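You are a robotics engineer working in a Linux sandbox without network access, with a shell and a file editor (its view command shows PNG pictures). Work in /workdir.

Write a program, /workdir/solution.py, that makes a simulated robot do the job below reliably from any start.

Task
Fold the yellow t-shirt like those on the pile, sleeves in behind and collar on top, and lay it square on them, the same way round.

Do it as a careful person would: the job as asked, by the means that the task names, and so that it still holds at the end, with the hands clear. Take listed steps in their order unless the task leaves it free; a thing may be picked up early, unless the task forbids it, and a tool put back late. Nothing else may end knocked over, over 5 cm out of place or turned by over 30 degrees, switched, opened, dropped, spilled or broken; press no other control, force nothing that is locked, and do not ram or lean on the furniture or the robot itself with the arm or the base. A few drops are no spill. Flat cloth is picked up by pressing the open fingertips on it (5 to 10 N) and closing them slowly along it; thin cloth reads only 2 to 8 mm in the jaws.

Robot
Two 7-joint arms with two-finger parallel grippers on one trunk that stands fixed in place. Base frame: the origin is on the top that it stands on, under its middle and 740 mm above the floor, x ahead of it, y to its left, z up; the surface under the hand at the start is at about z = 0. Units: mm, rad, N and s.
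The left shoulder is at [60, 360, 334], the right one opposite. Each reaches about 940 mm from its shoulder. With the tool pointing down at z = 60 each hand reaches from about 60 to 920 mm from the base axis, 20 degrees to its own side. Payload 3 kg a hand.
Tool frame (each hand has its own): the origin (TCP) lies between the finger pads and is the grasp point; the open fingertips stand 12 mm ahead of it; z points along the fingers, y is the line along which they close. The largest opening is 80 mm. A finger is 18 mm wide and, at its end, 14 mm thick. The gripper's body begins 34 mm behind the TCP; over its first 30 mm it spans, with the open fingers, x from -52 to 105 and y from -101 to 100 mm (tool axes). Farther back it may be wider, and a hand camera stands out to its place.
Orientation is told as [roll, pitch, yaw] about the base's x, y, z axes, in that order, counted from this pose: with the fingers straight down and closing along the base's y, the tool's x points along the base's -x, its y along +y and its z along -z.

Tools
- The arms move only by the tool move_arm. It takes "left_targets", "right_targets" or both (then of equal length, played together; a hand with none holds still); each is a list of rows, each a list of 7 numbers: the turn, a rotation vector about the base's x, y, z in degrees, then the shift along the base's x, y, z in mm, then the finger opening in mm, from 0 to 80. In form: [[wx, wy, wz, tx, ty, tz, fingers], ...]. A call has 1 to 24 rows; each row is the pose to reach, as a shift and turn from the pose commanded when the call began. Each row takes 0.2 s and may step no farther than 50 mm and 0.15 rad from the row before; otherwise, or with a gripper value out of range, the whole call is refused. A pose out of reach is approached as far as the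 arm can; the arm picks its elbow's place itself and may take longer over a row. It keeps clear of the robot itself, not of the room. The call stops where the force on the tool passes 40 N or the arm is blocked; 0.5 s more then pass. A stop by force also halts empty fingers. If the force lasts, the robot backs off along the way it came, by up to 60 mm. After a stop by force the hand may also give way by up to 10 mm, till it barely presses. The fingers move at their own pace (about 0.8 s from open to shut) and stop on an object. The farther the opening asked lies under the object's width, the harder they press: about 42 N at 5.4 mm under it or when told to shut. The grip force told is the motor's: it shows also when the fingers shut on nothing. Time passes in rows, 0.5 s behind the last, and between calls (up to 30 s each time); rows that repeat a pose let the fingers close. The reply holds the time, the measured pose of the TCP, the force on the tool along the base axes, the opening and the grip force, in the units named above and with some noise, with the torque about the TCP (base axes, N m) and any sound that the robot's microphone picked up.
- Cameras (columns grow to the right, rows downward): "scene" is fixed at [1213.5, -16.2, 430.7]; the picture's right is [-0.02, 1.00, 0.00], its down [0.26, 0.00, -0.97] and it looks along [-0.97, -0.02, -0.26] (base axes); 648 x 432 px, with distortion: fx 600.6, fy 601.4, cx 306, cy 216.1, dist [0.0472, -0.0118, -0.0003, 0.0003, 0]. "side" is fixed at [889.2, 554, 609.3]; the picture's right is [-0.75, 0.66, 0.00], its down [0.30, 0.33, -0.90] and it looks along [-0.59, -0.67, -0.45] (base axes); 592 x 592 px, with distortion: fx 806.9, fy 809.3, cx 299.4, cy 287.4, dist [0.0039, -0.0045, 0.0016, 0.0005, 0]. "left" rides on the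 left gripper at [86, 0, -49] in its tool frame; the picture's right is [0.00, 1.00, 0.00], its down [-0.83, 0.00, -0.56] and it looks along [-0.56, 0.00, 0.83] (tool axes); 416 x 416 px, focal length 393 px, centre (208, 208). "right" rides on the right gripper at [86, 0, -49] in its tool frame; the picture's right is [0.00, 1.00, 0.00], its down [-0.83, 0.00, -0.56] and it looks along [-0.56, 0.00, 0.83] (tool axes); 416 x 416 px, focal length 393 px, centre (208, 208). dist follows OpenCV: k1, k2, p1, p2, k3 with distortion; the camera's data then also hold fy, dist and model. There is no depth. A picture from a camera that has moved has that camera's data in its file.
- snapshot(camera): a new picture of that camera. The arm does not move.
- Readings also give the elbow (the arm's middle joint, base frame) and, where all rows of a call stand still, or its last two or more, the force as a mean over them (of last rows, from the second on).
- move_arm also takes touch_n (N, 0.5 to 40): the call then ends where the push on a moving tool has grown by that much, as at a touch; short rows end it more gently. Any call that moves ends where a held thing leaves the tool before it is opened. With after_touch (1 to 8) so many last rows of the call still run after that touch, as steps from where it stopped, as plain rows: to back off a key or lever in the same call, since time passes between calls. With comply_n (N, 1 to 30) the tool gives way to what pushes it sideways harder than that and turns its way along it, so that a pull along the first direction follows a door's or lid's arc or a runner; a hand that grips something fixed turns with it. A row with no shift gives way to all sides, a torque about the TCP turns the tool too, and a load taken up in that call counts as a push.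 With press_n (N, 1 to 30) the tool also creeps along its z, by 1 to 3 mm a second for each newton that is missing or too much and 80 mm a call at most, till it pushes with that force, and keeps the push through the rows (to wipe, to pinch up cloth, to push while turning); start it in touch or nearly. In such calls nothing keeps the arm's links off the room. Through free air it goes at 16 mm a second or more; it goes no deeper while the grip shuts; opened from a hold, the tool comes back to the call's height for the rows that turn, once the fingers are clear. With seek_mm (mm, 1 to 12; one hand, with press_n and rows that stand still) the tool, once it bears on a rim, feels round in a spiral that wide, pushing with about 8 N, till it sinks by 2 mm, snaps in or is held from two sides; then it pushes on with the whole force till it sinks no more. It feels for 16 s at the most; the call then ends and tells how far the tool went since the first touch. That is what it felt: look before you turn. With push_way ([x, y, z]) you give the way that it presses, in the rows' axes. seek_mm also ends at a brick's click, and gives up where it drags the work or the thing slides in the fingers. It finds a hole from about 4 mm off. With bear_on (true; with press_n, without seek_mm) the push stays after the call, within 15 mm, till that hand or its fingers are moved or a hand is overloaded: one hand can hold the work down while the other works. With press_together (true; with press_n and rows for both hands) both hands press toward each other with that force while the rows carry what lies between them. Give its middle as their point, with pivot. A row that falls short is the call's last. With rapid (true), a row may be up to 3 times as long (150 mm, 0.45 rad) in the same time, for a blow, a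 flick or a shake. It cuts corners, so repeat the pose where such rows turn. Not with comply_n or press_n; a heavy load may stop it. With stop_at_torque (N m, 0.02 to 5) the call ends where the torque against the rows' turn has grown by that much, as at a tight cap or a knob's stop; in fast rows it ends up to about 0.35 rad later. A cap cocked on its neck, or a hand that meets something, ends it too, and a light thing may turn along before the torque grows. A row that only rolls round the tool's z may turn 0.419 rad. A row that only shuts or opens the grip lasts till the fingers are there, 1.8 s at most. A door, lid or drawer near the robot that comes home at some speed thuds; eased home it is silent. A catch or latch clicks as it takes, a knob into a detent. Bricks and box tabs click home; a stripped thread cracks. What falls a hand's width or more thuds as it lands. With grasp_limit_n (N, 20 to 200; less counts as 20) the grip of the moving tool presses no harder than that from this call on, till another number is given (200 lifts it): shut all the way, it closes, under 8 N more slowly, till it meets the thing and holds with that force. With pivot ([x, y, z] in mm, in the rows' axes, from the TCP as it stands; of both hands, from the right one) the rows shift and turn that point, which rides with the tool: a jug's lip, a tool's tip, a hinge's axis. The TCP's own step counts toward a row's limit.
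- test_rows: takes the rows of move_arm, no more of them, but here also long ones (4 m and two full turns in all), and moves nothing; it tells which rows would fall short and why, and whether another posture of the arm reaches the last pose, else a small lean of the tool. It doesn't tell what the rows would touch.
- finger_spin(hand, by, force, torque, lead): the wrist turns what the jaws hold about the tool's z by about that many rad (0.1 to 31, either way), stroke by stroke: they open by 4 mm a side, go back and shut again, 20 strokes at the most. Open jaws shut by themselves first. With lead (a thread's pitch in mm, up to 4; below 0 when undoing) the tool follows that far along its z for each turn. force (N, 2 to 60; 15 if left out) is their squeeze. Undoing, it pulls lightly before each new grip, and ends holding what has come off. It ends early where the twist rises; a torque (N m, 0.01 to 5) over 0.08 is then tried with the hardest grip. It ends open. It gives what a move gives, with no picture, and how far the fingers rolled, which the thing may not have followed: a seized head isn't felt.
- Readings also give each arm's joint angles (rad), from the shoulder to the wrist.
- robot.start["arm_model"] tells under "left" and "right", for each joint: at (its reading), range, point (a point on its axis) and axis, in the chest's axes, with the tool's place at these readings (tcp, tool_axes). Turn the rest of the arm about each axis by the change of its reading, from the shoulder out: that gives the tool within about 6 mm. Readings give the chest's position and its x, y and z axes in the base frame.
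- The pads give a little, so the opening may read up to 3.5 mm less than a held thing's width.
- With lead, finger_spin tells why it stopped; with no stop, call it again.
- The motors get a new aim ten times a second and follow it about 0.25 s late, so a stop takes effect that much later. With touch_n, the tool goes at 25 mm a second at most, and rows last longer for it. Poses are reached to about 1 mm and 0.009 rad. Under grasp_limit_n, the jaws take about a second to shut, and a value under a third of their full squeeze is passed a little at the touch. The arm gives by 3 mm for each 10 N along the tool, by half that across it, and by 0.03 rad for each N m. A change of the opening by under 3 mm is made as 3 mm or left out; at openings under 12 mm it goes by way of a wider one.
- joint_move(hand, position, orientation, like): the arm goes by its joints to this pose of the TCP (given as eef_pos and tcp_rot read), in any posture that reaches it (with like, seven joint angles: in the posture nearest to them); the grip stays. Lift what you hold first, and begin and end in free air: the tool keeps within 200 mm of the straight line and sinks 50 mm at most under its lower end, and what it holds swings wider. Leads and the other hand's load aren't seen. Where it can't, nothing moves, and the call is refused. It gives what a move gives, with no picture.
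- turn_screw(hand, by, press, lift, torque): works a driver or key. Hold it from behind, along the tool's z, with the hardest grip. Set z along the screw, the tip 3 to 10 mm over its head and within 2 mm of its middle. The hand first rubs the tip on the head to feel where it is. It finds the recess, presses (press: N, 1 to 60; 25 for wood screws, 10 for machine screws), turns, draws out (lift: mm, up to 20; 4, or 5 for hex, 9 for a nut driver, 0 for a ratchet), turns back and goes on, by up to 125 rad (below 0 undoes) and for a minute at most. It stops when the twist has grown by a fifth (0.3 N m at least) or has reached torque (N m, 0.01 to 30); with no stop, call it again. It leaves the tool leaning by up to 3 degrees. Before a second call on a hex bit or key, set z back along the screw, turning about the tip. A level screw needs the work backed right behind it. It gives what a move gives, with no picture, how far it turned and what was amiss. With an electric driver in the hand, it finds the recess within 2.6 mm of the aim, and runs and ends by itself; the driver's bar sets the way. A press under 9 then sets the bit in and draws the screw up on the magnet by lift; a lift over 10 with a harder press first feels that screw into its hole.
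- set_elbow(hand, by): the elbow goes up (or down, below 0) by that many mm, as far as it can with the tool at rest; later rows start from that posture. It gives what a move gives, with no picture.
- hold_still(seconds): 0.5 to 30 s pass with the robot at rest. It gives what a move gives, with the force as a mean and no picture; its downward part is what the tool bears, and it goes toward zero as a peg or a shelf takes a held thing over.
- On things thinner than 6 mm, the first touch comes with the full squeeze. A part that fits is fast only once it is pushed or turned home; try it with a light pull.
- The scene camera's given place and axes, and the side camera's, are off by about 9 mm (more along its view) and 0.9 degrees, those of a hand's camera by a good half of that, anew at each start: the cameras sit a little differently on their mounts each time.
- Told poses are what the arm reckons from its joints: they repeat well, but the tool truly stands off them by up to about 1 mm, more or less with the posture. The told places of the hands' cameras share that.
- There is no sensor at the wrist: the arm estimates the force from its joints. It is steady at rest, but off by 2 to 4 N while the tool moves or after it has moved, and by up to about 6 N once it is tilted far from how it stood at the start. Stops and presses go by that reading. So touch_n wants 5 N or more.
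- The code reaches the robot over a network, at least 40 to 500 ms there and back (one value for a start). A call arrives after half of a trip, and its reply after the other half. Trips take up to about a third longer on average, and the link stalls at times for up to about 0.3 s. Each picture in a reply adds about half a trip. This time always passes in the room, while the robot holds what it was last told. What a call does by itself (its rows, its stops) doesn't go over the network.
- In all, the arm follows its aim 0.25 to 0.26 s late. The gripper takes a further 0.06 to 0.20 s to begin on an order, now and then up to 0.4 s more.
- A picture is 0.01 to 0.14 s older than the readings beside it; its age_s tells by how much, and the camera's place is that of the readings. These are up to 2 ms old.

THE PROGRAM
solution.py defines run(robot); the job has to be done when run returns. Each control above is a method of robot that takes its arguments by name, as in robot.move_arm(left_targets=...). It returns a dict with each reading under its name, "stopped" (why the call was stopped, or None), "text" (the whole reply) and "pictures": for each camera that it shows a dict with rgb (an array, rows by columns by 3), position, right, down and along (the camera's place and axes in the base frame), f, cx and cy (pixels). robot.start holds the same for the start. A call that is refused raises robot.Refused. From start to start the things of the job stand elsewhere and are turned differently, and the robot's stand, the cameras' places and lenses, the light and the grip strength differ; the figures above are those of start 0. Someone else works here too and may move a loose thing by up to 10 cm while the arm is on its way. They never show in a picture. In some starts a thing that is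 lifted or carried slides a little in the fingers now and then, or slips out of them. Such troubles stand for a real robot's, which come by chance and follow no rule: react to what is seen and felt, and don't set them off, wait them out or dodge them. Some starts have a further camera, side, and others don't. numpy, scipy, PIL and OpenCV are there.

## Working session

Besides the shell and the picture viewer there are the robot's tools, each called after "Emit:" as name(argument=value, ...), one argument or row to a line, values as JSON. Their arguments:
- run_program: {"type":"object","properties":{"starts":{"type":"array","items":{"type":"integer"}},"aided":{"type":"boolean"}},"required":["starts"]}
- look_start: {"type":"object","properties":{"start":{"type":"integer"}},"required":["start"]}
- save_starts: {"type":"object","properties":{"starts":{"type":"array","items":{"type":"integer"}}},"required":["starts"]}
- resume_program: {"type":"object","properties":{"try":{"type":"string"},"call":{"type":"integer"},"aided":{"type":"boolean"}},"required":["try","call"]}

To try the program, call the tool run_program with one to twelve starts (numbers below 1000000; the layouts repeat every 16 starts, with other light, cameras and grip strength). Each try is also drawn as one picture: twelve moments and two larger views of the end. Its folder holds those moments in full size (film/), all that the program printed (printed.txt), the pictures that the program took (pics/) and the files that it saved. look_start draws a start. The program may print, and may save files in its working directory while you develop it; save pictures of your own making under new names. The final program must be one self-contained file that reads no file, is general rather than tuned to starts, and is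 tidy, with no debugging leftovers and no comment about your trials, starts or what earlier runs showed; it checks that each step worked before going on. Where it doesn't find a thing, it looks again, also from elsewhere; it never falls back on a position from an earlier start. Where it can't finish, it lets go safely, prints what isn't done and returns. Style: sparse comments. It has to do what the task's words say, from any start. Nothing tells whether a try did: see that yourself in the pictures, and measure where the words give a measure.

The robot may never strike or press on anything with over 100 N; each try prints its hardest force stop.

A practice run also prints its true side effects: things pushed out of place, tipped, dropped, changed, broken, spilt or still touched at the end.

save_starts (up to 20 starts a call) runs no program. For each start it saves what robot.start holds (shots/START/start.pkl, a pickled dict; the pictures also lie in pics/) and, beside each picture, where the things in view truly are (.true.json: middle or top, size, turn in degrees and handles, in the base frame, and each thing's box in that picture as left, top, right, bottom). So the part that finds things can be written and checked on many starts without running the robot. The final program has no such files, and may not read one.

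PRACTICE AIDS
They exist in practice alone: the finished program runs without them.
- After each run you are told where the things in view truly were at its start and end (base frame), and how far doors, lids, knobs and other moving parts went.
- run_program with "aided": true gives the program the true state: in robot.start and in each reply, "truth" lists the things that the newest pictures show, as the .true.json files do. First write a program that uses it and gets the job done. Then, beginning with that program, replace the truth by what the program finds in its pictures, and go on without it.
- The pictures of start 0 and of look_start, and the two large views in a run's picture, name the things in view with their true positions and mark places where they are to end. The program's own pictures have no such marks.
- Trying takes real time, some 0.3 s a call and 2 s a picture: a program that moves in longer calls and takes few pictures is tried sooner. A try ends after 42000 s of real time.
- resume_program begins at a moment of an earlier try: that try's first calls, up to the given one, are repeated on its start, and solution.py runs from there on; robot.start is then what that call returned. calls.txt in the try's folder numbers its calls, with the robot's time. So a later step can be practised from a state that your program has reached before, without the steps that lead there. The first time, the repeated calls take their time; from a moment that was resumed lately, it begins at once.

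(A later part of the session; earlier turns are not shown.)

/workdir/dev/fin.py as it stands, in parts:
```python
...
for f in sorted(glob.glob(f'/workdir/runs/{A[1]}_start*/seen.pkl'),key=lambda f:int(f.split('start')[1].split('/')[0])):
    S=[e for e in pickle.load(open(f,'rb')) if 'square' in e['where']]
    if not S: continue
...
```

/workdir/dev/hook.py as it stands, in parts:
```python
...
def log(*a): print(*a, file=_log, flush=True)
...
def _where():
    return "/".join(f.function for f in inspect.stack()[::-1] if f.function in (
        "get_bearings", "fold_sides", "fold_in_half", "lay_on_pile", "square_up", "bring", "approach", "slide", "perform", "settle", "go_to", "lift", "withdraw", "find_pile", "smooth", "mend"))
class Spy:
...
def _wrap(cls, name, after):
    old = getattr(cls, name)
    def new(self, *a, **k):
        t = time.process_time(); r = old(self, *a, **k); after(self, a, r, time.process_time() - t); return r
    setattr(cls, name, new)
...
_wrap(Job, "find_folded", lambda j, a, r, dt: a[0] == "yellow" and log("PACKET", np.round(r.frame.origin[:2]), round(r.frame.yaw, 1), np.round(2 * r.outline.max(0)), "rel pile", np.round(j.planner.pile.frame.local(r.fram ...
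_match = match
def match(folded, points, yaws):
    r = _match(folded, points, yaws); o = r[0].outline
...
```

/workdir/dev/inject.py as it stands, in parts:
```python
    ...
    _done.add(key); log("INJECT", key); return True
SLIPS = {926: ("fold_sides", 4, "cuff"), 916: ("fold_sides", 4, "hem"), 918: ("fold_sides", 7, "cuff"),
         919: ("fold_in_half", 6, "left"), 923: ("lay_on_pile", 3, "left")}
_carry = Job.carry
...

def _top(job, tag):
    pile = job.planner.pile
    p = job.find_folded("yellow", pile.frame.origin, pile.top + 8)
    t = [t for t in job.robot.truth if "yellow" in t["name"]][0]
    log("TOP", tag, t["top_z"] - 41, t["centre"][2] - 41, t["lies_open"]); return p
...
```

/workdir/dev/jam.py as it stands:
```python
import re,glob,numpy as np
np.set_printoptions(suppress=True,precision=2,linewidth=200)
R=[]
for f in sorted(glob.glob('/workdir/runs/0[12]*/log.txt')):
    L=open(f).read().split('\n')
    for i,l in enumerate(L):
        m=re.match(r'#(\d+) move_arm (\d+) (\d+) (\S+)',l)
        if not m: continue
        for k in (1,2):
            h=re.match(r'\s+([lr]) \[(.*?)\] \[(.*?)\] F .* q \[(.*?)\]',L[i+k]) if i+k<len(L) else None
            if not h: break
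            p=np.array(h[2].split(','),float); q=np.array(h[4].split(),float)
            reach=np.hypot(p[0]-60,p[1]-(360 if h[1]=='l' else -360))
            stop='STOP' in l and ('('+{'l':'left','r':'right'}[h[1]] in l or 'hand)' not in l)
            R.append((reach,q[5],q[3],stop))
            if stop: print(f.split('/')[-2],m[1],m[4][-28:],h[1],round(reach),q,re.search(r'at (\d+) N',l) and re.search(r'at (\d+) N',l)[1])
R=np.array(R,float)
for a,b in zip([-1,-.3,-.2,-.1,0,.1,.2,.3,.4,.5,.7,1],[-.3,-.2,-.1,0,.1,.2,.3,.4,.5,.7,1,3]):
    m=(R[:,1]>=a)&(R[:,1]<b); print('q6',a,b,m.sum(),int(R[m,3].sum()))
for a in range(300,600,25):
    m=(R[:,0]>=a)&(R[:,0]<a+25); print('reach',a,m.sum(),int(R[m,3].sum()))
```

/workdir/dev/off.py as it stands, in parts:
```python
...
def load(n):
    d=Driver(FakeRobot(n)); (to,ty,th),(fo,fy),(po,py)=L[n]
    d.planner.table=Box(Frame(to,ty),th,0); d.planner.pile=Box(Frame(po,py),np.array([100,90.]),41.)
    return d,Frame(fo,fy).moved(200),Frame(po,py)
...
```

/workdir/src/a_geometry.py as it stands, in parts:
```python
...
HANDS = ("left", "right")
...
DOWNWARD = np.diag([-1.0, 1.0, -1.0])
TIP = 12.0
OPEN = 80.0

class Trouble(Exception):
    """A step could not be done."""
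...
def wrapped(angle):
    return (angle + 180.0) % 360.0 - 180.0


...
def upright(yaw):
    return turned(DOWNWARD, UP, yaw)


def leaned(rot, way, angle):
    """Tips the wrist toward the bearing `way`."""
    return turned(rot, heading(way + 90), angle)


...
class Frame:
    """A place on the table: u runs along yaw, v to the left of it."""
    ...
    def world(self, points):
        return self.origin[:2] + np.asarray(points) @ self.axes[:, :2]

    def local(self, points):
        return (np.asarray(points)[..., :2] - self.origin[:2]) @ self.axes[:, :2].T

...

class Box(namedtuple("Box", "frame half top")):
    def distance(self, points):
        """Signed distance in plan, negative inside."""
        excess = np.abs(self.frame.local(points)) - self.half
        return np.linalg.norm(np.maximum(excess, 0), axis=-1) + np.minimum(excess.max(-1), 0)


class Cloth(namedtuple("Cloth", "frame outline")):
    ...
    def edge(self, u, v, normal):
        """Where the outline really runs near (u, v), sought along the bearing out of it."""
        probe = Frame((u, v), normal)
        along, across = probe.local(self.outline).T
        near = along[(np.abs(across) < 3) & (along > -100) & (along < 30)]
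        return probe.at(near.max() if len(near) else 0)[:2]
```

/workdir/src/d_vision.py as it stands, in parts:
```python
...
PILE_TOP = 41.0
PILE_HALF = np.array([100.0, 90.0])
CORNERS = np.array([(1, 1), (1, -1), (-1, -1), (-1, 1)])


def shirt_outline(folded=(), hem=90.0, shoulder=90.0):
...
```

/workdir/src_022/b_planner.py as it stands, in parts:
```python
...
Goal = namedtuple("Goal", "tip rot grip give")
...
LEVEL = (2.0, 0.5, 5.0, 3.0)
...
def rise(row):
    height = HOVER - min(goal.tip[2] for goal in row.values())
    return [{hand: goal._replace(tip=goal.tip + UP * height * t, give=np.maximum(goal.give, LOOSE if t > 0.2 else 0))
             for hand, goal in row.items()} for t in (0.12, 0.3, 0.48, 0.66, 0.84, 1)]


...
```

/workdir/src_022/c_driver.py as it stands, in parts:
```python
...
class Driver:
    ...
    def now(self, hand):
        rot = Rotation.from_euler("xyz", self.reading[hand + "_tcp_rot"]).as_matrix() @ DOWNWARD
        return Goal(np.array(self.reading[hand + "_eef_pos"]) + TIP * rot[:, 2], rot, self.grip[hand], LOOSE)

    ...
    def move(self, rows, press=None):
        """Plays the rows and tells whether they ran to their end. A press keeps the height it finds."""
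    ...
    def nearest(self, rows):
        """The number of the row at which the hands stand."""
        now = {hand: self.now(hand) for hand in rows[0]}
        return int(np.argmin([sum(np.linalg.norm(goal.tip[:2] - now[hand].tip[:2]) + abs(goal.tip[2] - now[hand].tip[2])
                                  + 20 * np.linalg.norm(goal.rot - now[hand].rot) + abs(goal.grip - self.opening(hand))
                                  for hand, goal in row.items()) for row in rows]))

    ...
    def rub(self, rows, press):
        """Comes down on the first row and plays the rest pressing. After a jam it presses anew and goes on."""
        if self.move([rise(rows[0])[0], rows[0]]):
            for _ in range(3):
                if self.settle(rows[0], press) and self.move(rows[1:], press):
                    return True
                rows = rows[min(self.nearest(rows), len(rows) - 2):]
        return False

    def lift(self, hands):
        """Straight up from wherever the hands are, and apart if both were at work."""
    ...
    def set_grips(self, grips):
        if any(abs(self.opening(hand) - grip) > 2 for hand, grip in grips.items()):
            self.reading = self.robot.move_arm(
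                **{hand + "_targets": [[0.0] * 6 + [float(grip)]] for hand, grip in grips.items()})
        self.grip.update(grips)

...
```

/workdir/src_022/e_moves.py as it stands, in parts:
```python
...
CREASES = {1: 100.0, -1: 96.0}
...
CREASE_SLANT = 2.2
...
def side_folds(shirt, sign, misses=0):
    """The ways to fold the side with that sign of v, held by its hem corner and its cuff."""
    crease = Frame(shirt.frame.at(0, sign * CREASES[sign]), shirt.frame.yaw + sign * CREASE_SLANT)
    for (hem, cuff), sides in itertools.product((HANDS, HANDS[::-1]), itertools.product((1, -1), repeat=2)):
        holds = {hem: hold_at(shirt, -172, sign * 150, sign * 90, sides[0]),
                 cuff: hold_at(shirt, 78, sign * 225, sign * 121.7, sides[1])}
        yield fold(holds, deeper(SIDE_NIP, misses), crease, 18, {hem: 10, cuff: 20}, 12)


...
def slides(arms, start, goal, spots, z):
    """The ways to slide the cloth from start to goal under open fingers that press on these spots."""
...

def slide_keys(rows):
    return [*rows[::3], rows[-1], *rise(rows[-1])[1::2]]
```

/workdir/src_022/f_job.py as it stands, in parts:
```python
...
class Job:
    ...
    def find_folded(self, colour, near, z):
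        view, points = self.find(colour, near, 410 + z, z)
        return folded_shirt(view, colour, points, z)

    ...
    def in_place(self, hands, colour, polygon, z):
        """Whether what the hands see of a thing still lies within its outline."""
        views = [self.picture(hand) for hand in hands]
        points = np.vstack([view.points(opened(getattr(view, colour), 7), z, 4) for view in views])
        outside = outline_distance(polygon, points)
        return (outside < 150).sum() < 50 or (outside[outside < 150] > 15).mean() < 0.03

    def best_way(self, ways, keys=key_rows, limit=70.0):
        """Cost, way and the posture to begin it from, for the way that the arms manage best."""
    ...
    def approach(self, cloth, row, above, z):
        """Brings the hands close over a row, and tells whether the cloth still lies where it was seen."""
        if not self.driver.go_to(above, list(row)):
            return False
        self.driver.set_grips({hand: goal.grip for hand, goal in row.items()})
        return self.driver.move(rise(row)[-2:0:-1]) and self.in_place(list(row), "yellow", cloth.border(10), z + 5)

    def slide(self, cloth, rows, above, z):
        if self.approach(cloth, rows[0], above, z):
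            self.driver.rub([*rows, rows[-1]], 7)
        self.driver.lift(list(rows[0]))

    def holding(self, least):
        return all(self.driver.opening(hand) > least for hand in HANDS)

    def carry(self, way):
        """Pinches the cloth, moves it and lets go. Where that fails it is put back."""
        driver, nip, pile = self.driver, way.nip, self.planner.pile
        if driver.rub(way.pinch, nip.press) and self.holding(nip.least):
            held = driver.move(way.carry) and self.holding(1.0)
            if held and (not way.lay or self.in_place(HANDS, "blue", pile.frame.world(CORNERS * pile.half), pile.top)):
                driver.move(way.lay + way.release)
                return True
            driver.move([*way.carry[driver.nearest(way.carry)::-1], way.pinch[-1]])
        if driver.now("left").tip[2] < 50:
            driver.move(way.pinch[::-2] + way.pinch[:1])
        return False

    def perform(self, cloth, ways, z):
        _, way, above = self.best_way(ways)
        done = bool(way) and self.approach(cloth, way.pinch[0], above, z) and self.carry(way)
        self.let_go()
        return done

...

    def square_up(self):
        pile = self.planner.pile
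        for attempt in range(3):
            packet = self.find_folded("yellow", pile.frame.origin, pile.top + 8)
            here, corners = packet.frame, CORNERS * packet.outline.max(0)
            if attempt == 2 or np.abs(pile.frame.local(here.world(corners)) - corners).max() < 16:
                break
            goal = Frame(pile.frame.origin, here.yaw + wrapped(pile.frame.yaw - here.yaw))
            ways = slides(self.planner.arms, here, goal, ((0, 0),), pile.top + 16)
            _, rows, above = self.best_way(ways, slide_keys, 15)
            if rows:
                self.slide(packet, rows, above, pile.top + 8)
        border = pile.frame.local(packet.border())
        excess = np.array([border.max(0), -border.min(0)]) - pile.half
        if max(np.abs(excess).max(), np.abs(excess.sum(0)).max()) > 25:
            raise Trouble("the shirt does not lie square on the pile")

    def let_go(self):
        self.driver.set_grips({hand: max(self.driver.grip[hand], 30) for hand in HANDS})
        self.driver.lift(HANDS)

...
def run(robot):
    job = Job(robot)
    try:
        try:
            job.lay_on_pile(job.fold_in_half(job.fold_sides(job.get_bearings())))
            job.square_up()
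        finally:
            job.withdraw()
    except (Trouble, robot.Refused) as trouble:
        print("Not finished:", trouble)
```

View /workdir/view/a.png

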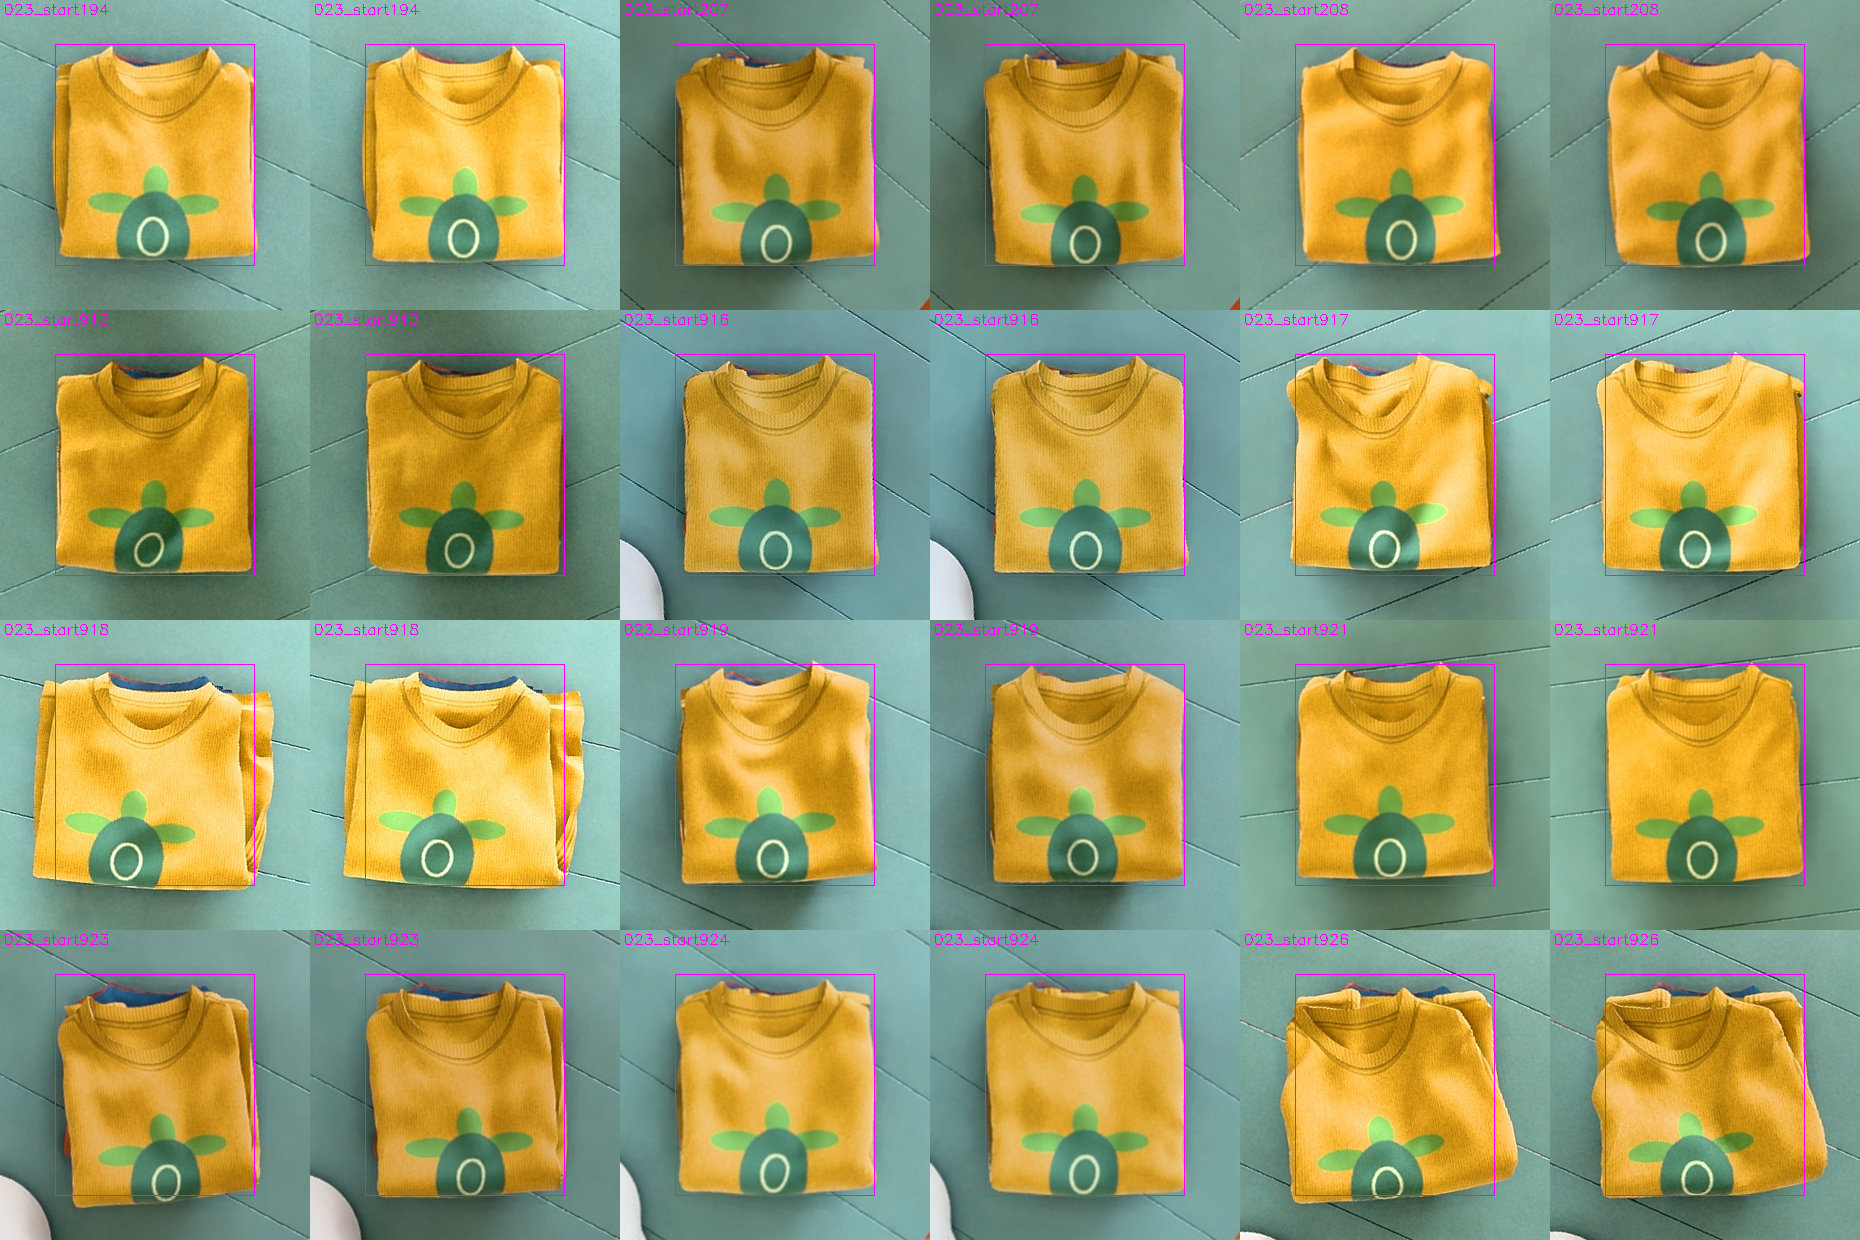

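```bash
cd /workdir; sed -n '/^#47 /,/^#57 /p' runs/023_start919/log.txt | cut -c1-170; grep -A2 -E "^#(76|77|98) " runs/023_start919/log.txt | cut -c1-170; grep -A2 -E "^#(43) " runs/023_start924/log.txt | cut -c1-170; echo; grep -A1 -E "move_arm 1 5 square" runs/023_start{208,915}/log.txt | grep -E "[lr] \[" | cut -c1-130; python3 dev/jam.py | tail -24
```

```text
#47 move_arm 2  fold_sides/perform t=84.5 (3s) 
       l [415.1, 244.3, 17.8] [   3.    0. -145.] F [0.4, -2.0, -0.8] op 31.8 q [ 0.21  0.35  0.09  2.77  0.05 -0.02 -2.28]
       r [167.6, 151.6, 17.7] [   3.   -0. -177.] F [0.7, -0.6, -0.8] op 31.8 q [ 1.32  0.55  0.04  2.24 -0.08  0.41 -1.78]
#48 move_arm 3 7 fold_sides/perform/settle t=85.7 (9s) 
       l [415.1, 242.7, 13.6] [   3.    0. -145.] F [-2.1, -0.9, 6.4] op 31.8 q [ 0.23  0.37  0.09  2.76  0.05 -0.03 -2.27]
       r [167.4, 150.0, 13.4] [   3.   -0. -176.] F [-0.5, -4.1, 10.4] op 31.4 q [ 1.32  0.56  0.04  2.24 -0.08  0.39 -1.78]
#49 move_arm 3 7 fold_sides/perform/settle t=86.9 (14s) 
       l [415.0, 242.7, 13.7] [   3.    0. -145.] F [-1.3, -3.0, 6.1] op 31.8 q [ 0.22  0.37  0.09  2.76  0.05 -0.03 -2.27]
       r [167.3, 150.2, 13.5] [   3.    0. -176.] F [1.3, -4.7, 6.3] op 31.1 q [ 1.33  0.56  0.03  2.24 -0.09  0.4  -1.77]
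#50 move_arm 7 7 fold_sides/perform t=88.6 (23s) STOP stopped in row 6 (left hand): the force on the tool passed its limit at 52 N (the readings are from after the stop);
       l [419.1, 237.1, 15.9] [   3.    0. -145.] F [-0.9, -0.9, 1.3] op 4.8 q [ 0.21  0.37  0.1   2.75  0.05 -0.02 -2.27]
       r [167.5, 143.0, 14.6] [   3.    0. -176.] F [0.9, -0.8, 0.6] op 2.2 q [ 1.32  0.54  0.03  2.27 -0.09  0.38 -1.77]
MOVE FAILED fold_sides/perform
#51 move_arm 3 7 fold_sides/perform/settle t=90.3 (25s) 
       l [422.4, 233.6, 14.0] [   3.    0. -145.] F [-2.6, 0.3, 11.0] op 6.3 q [ 0.23  0.38  0.09  2.74  0.05 -0.02 -2.26]
       r [168.1, 140.6, 13.6] [   3.    0. -176.] F [-0.3, -0.4, 8.0] op 4.8 q [ 1.32  0.54  0.04  2.28 -0.09  0.37 -1.77]
#52 move_arm 3 7 fold_sides/perform/settle t=92.6 (29s) 
       l [420.8, 234.7, 14.6] [   3.    0. -145.] F [-0.5, -0.9, 1.2] op 4.1 q [ 0.24  0.37  0.08  2.74  0.05 -0.01 -2.25]
       r [167.8, 139.6, 13.7] [   3.    0. -176.] F [-0.7, 0.5, 9.0] op 4.8 q [ 1.32  0.54  0.04  2.28 -0.09  0.37 -1.77]
#53 move_arm 2 7 fold_sides/perform t=93.3 (10s) STOP stopped in row 1 (left hand): the force on the tool passed its limit at 50 N (the readings are from after the stop);
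       l [420.6, 234.9, 14.9] [   3.    0. -145.] F [-1.0, -2.3, 1.9] op 3.7 q [ 0.25  0.37  0.08  2.74  0.04 -0.01 -2.25]
       r [168.3, 139.4, 14.2] [   3.   -0. -177.] F [0.1, 0.1, 0.6] op 2.6 q [ 1.31  0.54  0.04  2.28 -0.09  0.38 -1.78]
MOVE FAILED fold_sides/perform
#54 move_arm 3 7 fold_sides/perform/settle t=95.1 (25s) 
       l [421.1, 233.6, 14.5] [   3.   -0. -145.] F [-0.2, -1.2, 1.8] op 5.5 q [ 0.23  0.37  0.09  2.74  0.04 -0.01 -2.25]
       r [167.7, 140.6, 13.9] [   3.   -0. -177.] F [-1.0, -2.0, 8.7] op 5.5 q [ 1.31  0.54  0.04  2.27 -0.09  0.38 -1.77]
#55 move_arm 2 7 fold_sides/perform t=95.9 (11s) STOP stopped in row 1 (left hand): the force on the tool passed its limit at 46 N (the readings are from after the stop);
       l [421.8, 233.2, 14.1] [   3.    0. -145.] F [-1.3, -1.8, 5.8] op 3.7 q [ 0.23  0.38  0.09  2.74  0.04 -0.02 -2.25]
       r [167.6, 140.6, 14.3] [   3.   -0. -177.] F [-0.6, -0.9, 1.5] op 2.2 q [ 1.31  0.54  0.04  2.27 -0.09  0.38 -1.77]
MOVE FAILED fold_sides/perform
#56 move_arm 5  fold_sides/perform t=97.5 (21s) 
       l [414.5, 243.7, 17.8] [   3.    0. -145.] F [0.0, -0.9, -2.2] op 32.2 q [ 0.21  0.35  0.09  2.77  0.03 -0.02 -2.26]
       r [166.3, 150.5, 17.3] [   3.   -0. -176.] F [0.0, -0.4, -0.2] op 31.4 q [ 1.31  0.55  0.04  2.24 -0.09  0.4  -1.76]
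#57 move_arm 6  fold_sides/perform/lift t=99.4 (9s) 
#76 move_arm 3 7 fold_sides/bring/slide/settle t=132.5 (16s) 
       l [456.4, 155.0, 14.5] [ -1.   0. -72.] F [-1.9, -1.0, 1.0] op 79.9 q [ 0.46  0.44  0.01  2.52 -0.01  0.19 -0.77]
       r [472.7, -94.8, 14.0] [ 0. -0. 77.] F [-1.6, 0.1, 7.3] op 79.5 q [ 0.56  0.5   0.01  2.38  0.    0.26 -0.78]
#77 move_arm 3 7 fold_sides/bring/slide/settle t=133.5 (14s) STOP stopped in row 2 (left hand): the force on the tool passed its limit at 51 N (the readings are from afte
       l [456.9, 155.4, 15.7] [ -1.   0. -72.] F [-0.6, -1.9, -0.3] op 79.9 q [ 0.44  0.44  0.03  2.51  0.    0.21 -0.78]
       r [472.7, -94.8, 14.3] [ 1. -0. 77.] F [-0.5, -0.6, 1.9] op 79.5 q [ 0.55  0.5   0.02  2.38  0.01  0.26 -0.78]
--
#98 move_arm 8 7 fold_sides/perform t=172.5 (35s) STOP stopped in row 8 (left hand): the force on the tool passed its limit at 44 N (the readings are from after the stop)
       l [448.8, 232.7, 14.2] [   3.    0. -144.] F [-1.4, -0.9, 5.4] op 4.8 q [ 0.23  0.4   0.08  2.66  0.08  0.03 -2.29]
       r [192.7, 134.0, 14.5] [-3. -0.  4.] F [-0.4, -0.1, 1.9] op 4.1 q [ 1.27  0.54  0.03  2.28 -0.1   0.37  1.31]
#43 move_arm 9 7 fold_sides/bring/slide t=100.6 (23s) STOP stopped in row 4 (left hand): the force on the tool passed its limit at 50 N (the readings are from after the s
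       l [393.2, 98.0, 14.6] [ -0.   0. -83.] F [-0.2, -0.5, 3.7] op 79.9 q [ 0.64  0.41  0.02  2.59 -0.04  0.14 -0.75]
       r [455.5, -143.9, 15.1] [0. 0. 5.] F [1.6, -0.6, 0.9] op 79.9 q [ 0.48  0.44  0.02  2.51 -0.03  0.2   0.43]

runs/023_start208/log.txt-       r [387.1, -421.2, 63.1] [ 0. -0. 13.] F [-0.1, 0.5, 3.7] op 79.7 q [-0.2   0.1   0.02  2.91  0.03
runs/023_start208/log.txt-       r [400.9, -480.1, 62.1] [ 0.  0. 13.] F [-0.6, 1.0, 4.6] op 79.6 q [-0.28  0.15 -0.05  2.82  0.04
runs/023_start208/log.txt-       r [415.1, -414.1, 62.5] [-0. -0. 12.] F [0.3, -0.9, 4.6] op 79.7 q [-0.14  0.14 -0.01  2.84  0.  
runs/023_start208/log.txt-       r [428.4, -472.3, 62.5] [-0.  0. 12.] F [-0.1, -0.6, 4.6] op 79.7 q [-0.22  0.19 -0.06  2.75  0.0
runs/023_start208/log.txt-       r [477.9, -400.8, 61.4] [-0.  0. 13.] F [0.0, -0.1, 5.3] op 79.7 q [-0.09  0.25 -0.01  2.64 -0.  
runs/023_start208/log.txt-       r [490.2, -459.5, 62.9] [ 0.  0. 12.] F [-0.9, -0.5, 4.4] op 79.7 q [-0.18  0.28 -0.04  2.57  0.0
runs/023_start208/log.txt-       r [527.3, -391.9, 61.2] [-0.  0. 11.] F [-1.6, -2.6, 4.8] op 79.6 q [-0.09  0.33  0.02  2.49 -0.0
runs/023_start208/log.txt-       r [538.4, -451.4, 62.3] [ 0. -0. 11.] F [2.1, -0.2, 3.9] op 79.7 q [-0.19  0.36  0.    2.43  0.  
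runs/023_start915/log.txt-       l [341.6, 314.4, 62.2] [  0.   7. -22.] F [-2.8, -0.3, 4.6] op 79.4 q [ 0.15  0.02  0.    2.98 -0
runs/023_start915/log.txt-       l [363.7, 370.5, 60.6] [ -0.   2. -23.] F [-2.0, -2.2, 5.9] op 79.4 q [ 0.05  0.06 -0.09  2.97 -0
runs/023_start915/log.txt-       l [385.8, 296.4, 61.6] [  0.   0. 158.] F [-0.9, -0.5, 5.2] op 79.4 q [ 0.26  0.1  -0.05  2.92  0
runs/023_start915/log.txt-       l [409.5, 351.5, 64.3] [ -0.  -1. 158.] F [-1.3, -0.1, 3.9] op 79.7 q [ 0.19  0.12 -0.14  2.86  0
runs/023_start915/log.txt-       l [440.5, 274.2, 62.7] [  0.   0. 158.] F [-1.6, 0.0, 3.2] op 79.4 q [ 0.24  0.19 -0.02  2.74  0.
runs/023_start915/log.txt-       l [463.0, 328.4, 62.4] [  0.   0. 158.] F [0.2, 1.9, 3.6] op 79.4 q [ 0.13  0.22 -0.04  2.7   0.0
runs/023_start915/log.txt-       l [471.4, 262.4, 62.4] [ -0.   0. 158.] F [-0.8, -1.0, 4.2] op 79.7 q [ 0.26  0.25 -0.03  2.64  0
runs/023_start915/log.txt-       l [493.9, 318.3, 61.2] [ -0.  -0. 158.] F [-3.0, -0.5, 3.3] op 79.4 q [ 0.14  0.27 -0.04  2.59  0
q6 -1 -0.3 4 0
q6 -0.3 -0.2 16 1
q6 -0.2 -0.1 36 0
q6 -0.1 0 137 8
q6 0 0.1 219 2
q6 0.1 0.2 557 11
q6 0.2 0.3 524 5
q6 0.3 0.4 495 0
q6 0.4 0.5 393 0
q6 0.5 0.7 529 0
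q6 0.7 1 240 0
q6 1 3 18 0
reach 300 103 4
reach 325 116 1
reach 350 120 1
reach 375 227 5
reach 400 318 5
reach 425 314 5
reach 450 216 0
reach 475 196 0
reach 500 207 0
reach 525 176 0
reach 550 225 0
reach 575 237 0
```

```bash
cd /workdir; python3 dev/sv.py 023 926,918,916,919 fold,lay,square 235
```

```text
(no output)
```

View /workdir/view/a.png

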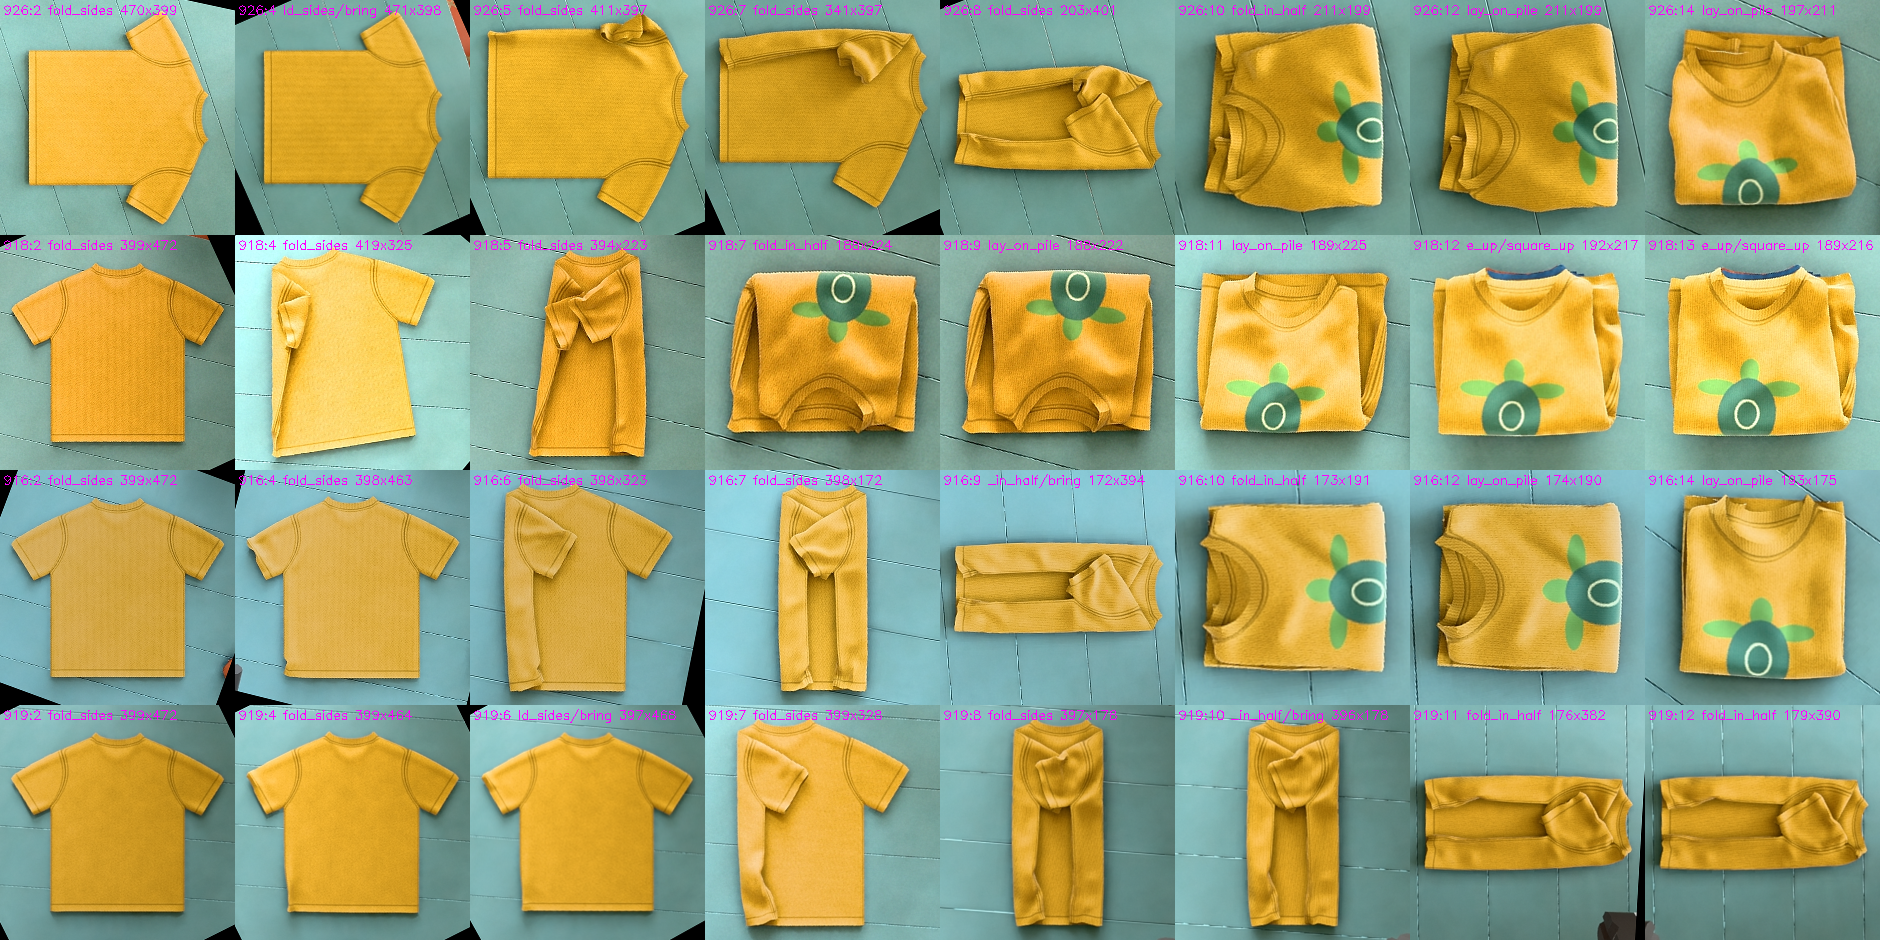

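```bash
cd /workdir; python3 - <<'EOF'
p='src/c_driver.py'; s=open(p).read()
s=s.replace('''                rows = rows[min(self.nearest(rows), len(rows) - 2):]
''','''                rows = rows[self.nearest(rows):]
                if len(rows) <= 3:
                    self.set_grips({hand: goal.grip for hand, goal in rows[-1].items()})
                    return True
''')
open(p,'w').write(s)

p='src/e_moves.py'; s=open(p).read()
s=s.replace('''    crease = Frame(shirt.frame.at(0, sign * CREASES[sign]), shirt.frame.yaw + sign * CREASE_SLANT)
''','''    slack = 0.2 * max(215 - abs(shirt.edge(78, sign * 225, sign * 121.7)[1]), 0)  # of a cuff that has flopped in
    crease = Frame(shirt.frame.at(0, sign * (CREASES[sign] - slack)), shirt.frame.yaw + sign * CREASE_SLANT)
''')
s=s.replace('''def slide_keys(rows):
    return [*rows[::3], rows[-1], *rise(rows[-1])[1::2]]''','''def pats(packet, z):
    """The ways to pat the packet flat with the open fingers of one hand."""
    for lean, hand, turn in itertools.product((0, 20, 35), HANDS, (0, 180, 90, -90)):
        frame = Frame(packet.origin, packet.yaw + turn)
        rot = leaned(upright(frame.yaw), frame.yaw, lean)
        yield [{hand: Goal(frame.at(u, v, z + lift), rot, OPEN, LEVEL)}
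               for u in (52, 0, -52) for v in (30, -30) for lift in (36, 36, 18, 6, 0, 0, 0, 18, 36)]


def sparse_rows(rows):
    return [*rows[::3], rows[-1], *rise(rows[-1])[1::2]]''')
open(p,'w').write(s)

p='src/f_job.py'; s=open(p).read()
s=s.replace("slide_keys","sparse_rows")
a=s.index("    def carry("); b=s.index("    def perform(")
s=s[:a]+'''    def carry(self, way):
        """Pinches the cloth, moves it and lets go. If that fails it is put back, but for a fold that is half over."""
        driver, nip, pile = self.driver, way.nip, self.planner.pile
        if driver.rub(way.pinch, nip.press) and self.holding(nip.least):
            arrived, at = driver.move(way.carry), driver.nearest(way.carry)
            if not self.holding(1.0):
                go_on = not arrived and not way.lay and at >= len(way.carry) / 2
            else:
                go_on = arrived and (not way.lay or self.in_place(HANDS, "blue", pile.corners(), pile.top))
            if go_on:
                driver.move(([] if arrived else way.carry[at:]) + way.lay + way.release)
                return True
            driver.move([*way.carry[at::-1], way.pinch[-1]])
        if driver.now("left").tip[2] < 50:
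            driver.move(way.pinch[::-2] + way.pinch[:1])
        return False

'''+s[b:]
a=s.index("    def square_up("); b=s.index("    def let_go(")
s=s[:a]+'''    def find_on_pile(self):
        return self.find_folded("yellow", self.planner.pile.frame.origin, PILE_TOP + 8)

    def square_up(self):
        pile = self.planner.pile.frame
        for attempt in range(3):
            packet = self.find_on_pile()
            here, corners = packet.frame, CORNERS * packet.outline.max(0)
            if attempt == 2 or np.abs(pile.local(here.world(corners)) - corners).max() < 16:
                return packet
            goal = Frame(pile.origin, here.yaw + wrapped(pile.yaw - here.yaw))
            ways = slides(self.planner.arms, here, goal, ((0, 0),), PILE_TOP + 16)
            _, rows, above = self.best_way(ways, sparse_rows, 15)
            if rows:
                self.slide(packet, rows, above, PILE_TOP + 8)

    def smooth(self, packet):
        _, rows, above = self.best_way(pats(packet.frame, PILE_TOP + 13), sparse_rows, 15)
        if rows:
            if self.approach(packet, rows[0], above, PILE_TOP + 8):
                self.driver.move(rows)
            self.driver.lift(list(rows[0]))

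    def check(self):
        packet, pile = self.find_on_pile(), self.planner.pile
        border = pile.frame.local(packet.border())
        excess = np.array([border.max(0), -border.min(0)]) - pile.half
        if max(*np.abs(excess).flat, *np.abs(excess.sum(0))) > 25 or abs(wrapped(packet.frame.yaw - pile.frame.yaw)) > 15:
            raise Trouble("the shirt does not lie square on the pile")

'''+s[b:]
s=s.replace('''            job.square_up()
''','''            job.smooth(job.square_up())
            job.check()
''')
open(p,'w').write(s)

p='src/a_geometry.py'; s=open(p).read()
s=s.replace('''class Box(namedtuple("Box", "frame half top")):
''','''class Box(namedtuple("Box", "frame half top")):
    def corners(self):
        return self.frame.world(CORNERS * self.half)

''')
s=s.replace('''TIP = 12.0
''','''CORNERS = np.array([(1, 1), (1, -1), (-1, -1), (-1, 1)])
TIP = 12.0
''')
open(p,'w').write(s)
p='src/d_vision.py'; s=open(p).read()
s=s.replace("CORNERS = np.array([(1, 1), (1, -1), (-1, -1), (-1, 1)])\n","")
open(p,'w').write(s)
EOF
awk 'length>120{print FILENAME": "FNR": "$0}' src/*.py
cat > dev/p5.py <<'EOF'
exec(open('/workdir/dev/off.py').read())
for n in range(16):
    d,F,P=load(n); j=Job(d.robot); j.planner.table,j.planner.pile=d.planner.table,d.planner.pile
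    W=list(pats(P,54)); t=time.process_time()
    c,rows,above=j.best_way(W,sparse_rows,15)
    k=[i for i,w in enumerate(W) if w is rows]
    goal=P; here=Frame(P.at(12,-10),P.yaw+8)
    c2=j.best_way(slides(j.planner.arms,here,goal,((0,0),),57),sparse_rows,15)[0]
    print(n,np.round(P.origin[:2]),round(P.yaw),round(c,1),k and list(itertools.product((0,20,35),HANDS,(0,180,90,-90)))[k[0]],f"{time.process_time()-t:.0f}s", 'slide',round(c2,1), rows and np.round(above[list(rows[0])[0]],2))
EOF
OMP_NUM_THREADS=1 python3 dev/p5.py
```

```text
src/f_job.py: 277:         if max(*np.abs(excess).flat, *np.abs(excess.sum(0))) > 25 or abs(wrapped(packet.frame.yaw - pile.frame.yaw)) > 15:
0 [ 476. -429.] 10 0.0 (0, 'right', 0) 0s slide 0.0 [-0.07 -0.15 -0.    2.46 -0.    0.82 -0.24]
1 [ 279. -448.] 0 0.1 (35, 'right', 0) 2s slide 9.0 [-0.13 -0.3  -0.02  2.59 -0.09  1.46 -0.11]
2 [ 491. -379.] 68 0.0 (0, 'right', 0) 0s slide 0.0 [ 0.1  -0.26  0.    2.59 -0.    0.81 -1.09]
3 [402. 322.] 157 0.0 (20, 'left', 180) 1s slide 0.0 [ 0.14 -0.12 -0.01  2.39 -0.1   1.21 -0.23]
4 [ 279. -441.] 32 1.0 (35, 'right', -90) 2s slide 8.1 [-0.62 -0.3   0.06  2.6   0.27  1.41  0.32]
5 [ 316. -510.] -22 0.0 (20, 'right', 0) 1s slide 0.9 [-0.41 -0.28 -0.    2.56 -0.01  1.21 -0.03]
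6 [ 391. -389.] 13 0.0 (20, 'right', 0) 1s slide 0.0 [ 0.07 -0.2  -0.01  2.47 -0.06  1.21 -0.13]
7 [ 340. -435.] 22 0.0 (35, 'right', 0) 1s slide 0.1 [ 0.08 -0.2  -0.04  2.5  -0.2   1.43 -0.25]
8 [430. 268.] 174 0.0 (0, 'left', 0) 0s slide 0.0 [ 0.35 -0.56 -0.    2.84  0.    0.86 -2.89]
9 [440. 273.] 173 0.0 (0, 'left', 0) 0s slide 0.0 [ 0.33 -0.54 -0.    2.82  0.    0.85 -2.94]
10 [ 253. -545.] -25 0.0 (35, 'right', 0) 1s slide 5.8 [-0.55 -0.2  -0.02  2.49 -0.08  1.46 -0.1 ]
11 [ 285. -442.] 28 0.9 (35, 'right', -90) 2s slide 7.8 [-0.65 -0.3   0.07  2.59  0.3   1.4   0.36]
12 [ 281. -464.] 33 0.8 (35, 'right', -90) 2s slide 6.3 [-0.66 -0.25  0.06  2.55  0.24  1.42  0.29]
13 [ 467. -354.] -35 0.0 (0, 'right', 0) 0s slide 0.0 [-0.   -0.14  0.    2.45  0.    0.82  0.61]
14 [ 325. -410.] 24 0.0 (35, 'right', 0) 2s slide 5.2 [ 0.16 -0.25 -0.05  2.54 -0.18  1.44 -0.22]
15 [ 344. -564.] 40 0.6 (0, 'right', 0) 1s slide 0.0 [-0.45 -0.56  0.    2.84 -0.    0.85 -1.15]
```

```bash
cd /workdir; python3 - <<'EOF'
p='src/f_job.py'; s=open(p).read()
s=s.replace('''        if max(*np.abs(excess).flat, *np.abs(excess.sum(0))) > 25 or abs(wrapped(packet.frame.yaw - pile.frame.yaw)) > 15:
''','''        turn = wrapped(packet.frame.yaw - pile.frame.yaw)
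        if np.abs([*excess, excess.sum(0)]).max() > 25 or abs(turn) > 15:
''')
open(p,'w').write(s)
p='dev/inject.py'; s=open(p).read()
s=s[:s.index("def _top(")]
s=s.replace('''SLIPS = {926: ("fold_sides", 4, "cuff"), 916: ("fold_sides", 4, "hem"), 918: ("fold_sides", 7, "cuff"),
         919: ("fold_in_half", 6, "left"), 923: ("lay_on_pile", 3, "left")}''','''SLIPS = {926: ("fold_sides", 4, "cuff"), 918: ("fold_sides", 7, "cuff")}''')
open(p,'w').write(s)
p='dev/hook.py'; s=open(p).read()
s=s.replace('"smooth", "mend"','"smooth", "check"')
s=s.replace('''_match = match
''','''_wrap(Job, "find_on_pile", lambda j, a, r, dt: log("HEIGHT", [(t["top_z"] - 41, t["lies_open"]) for t in j.robot.truth or [] if "yellow" in t["name"]]))
_match = match
''')
open(p,'w').write(s)
p='dev/fin.py'; s=open(p).read()
s=s.replace("if 'square' in e['where']]","if 'square' in e['where'] or 'check' in e['where']]")
open(p,'w').write(s)
EOF
./mk.sh dev/hook.py dev/inject.py
```

```text
(no output)
```

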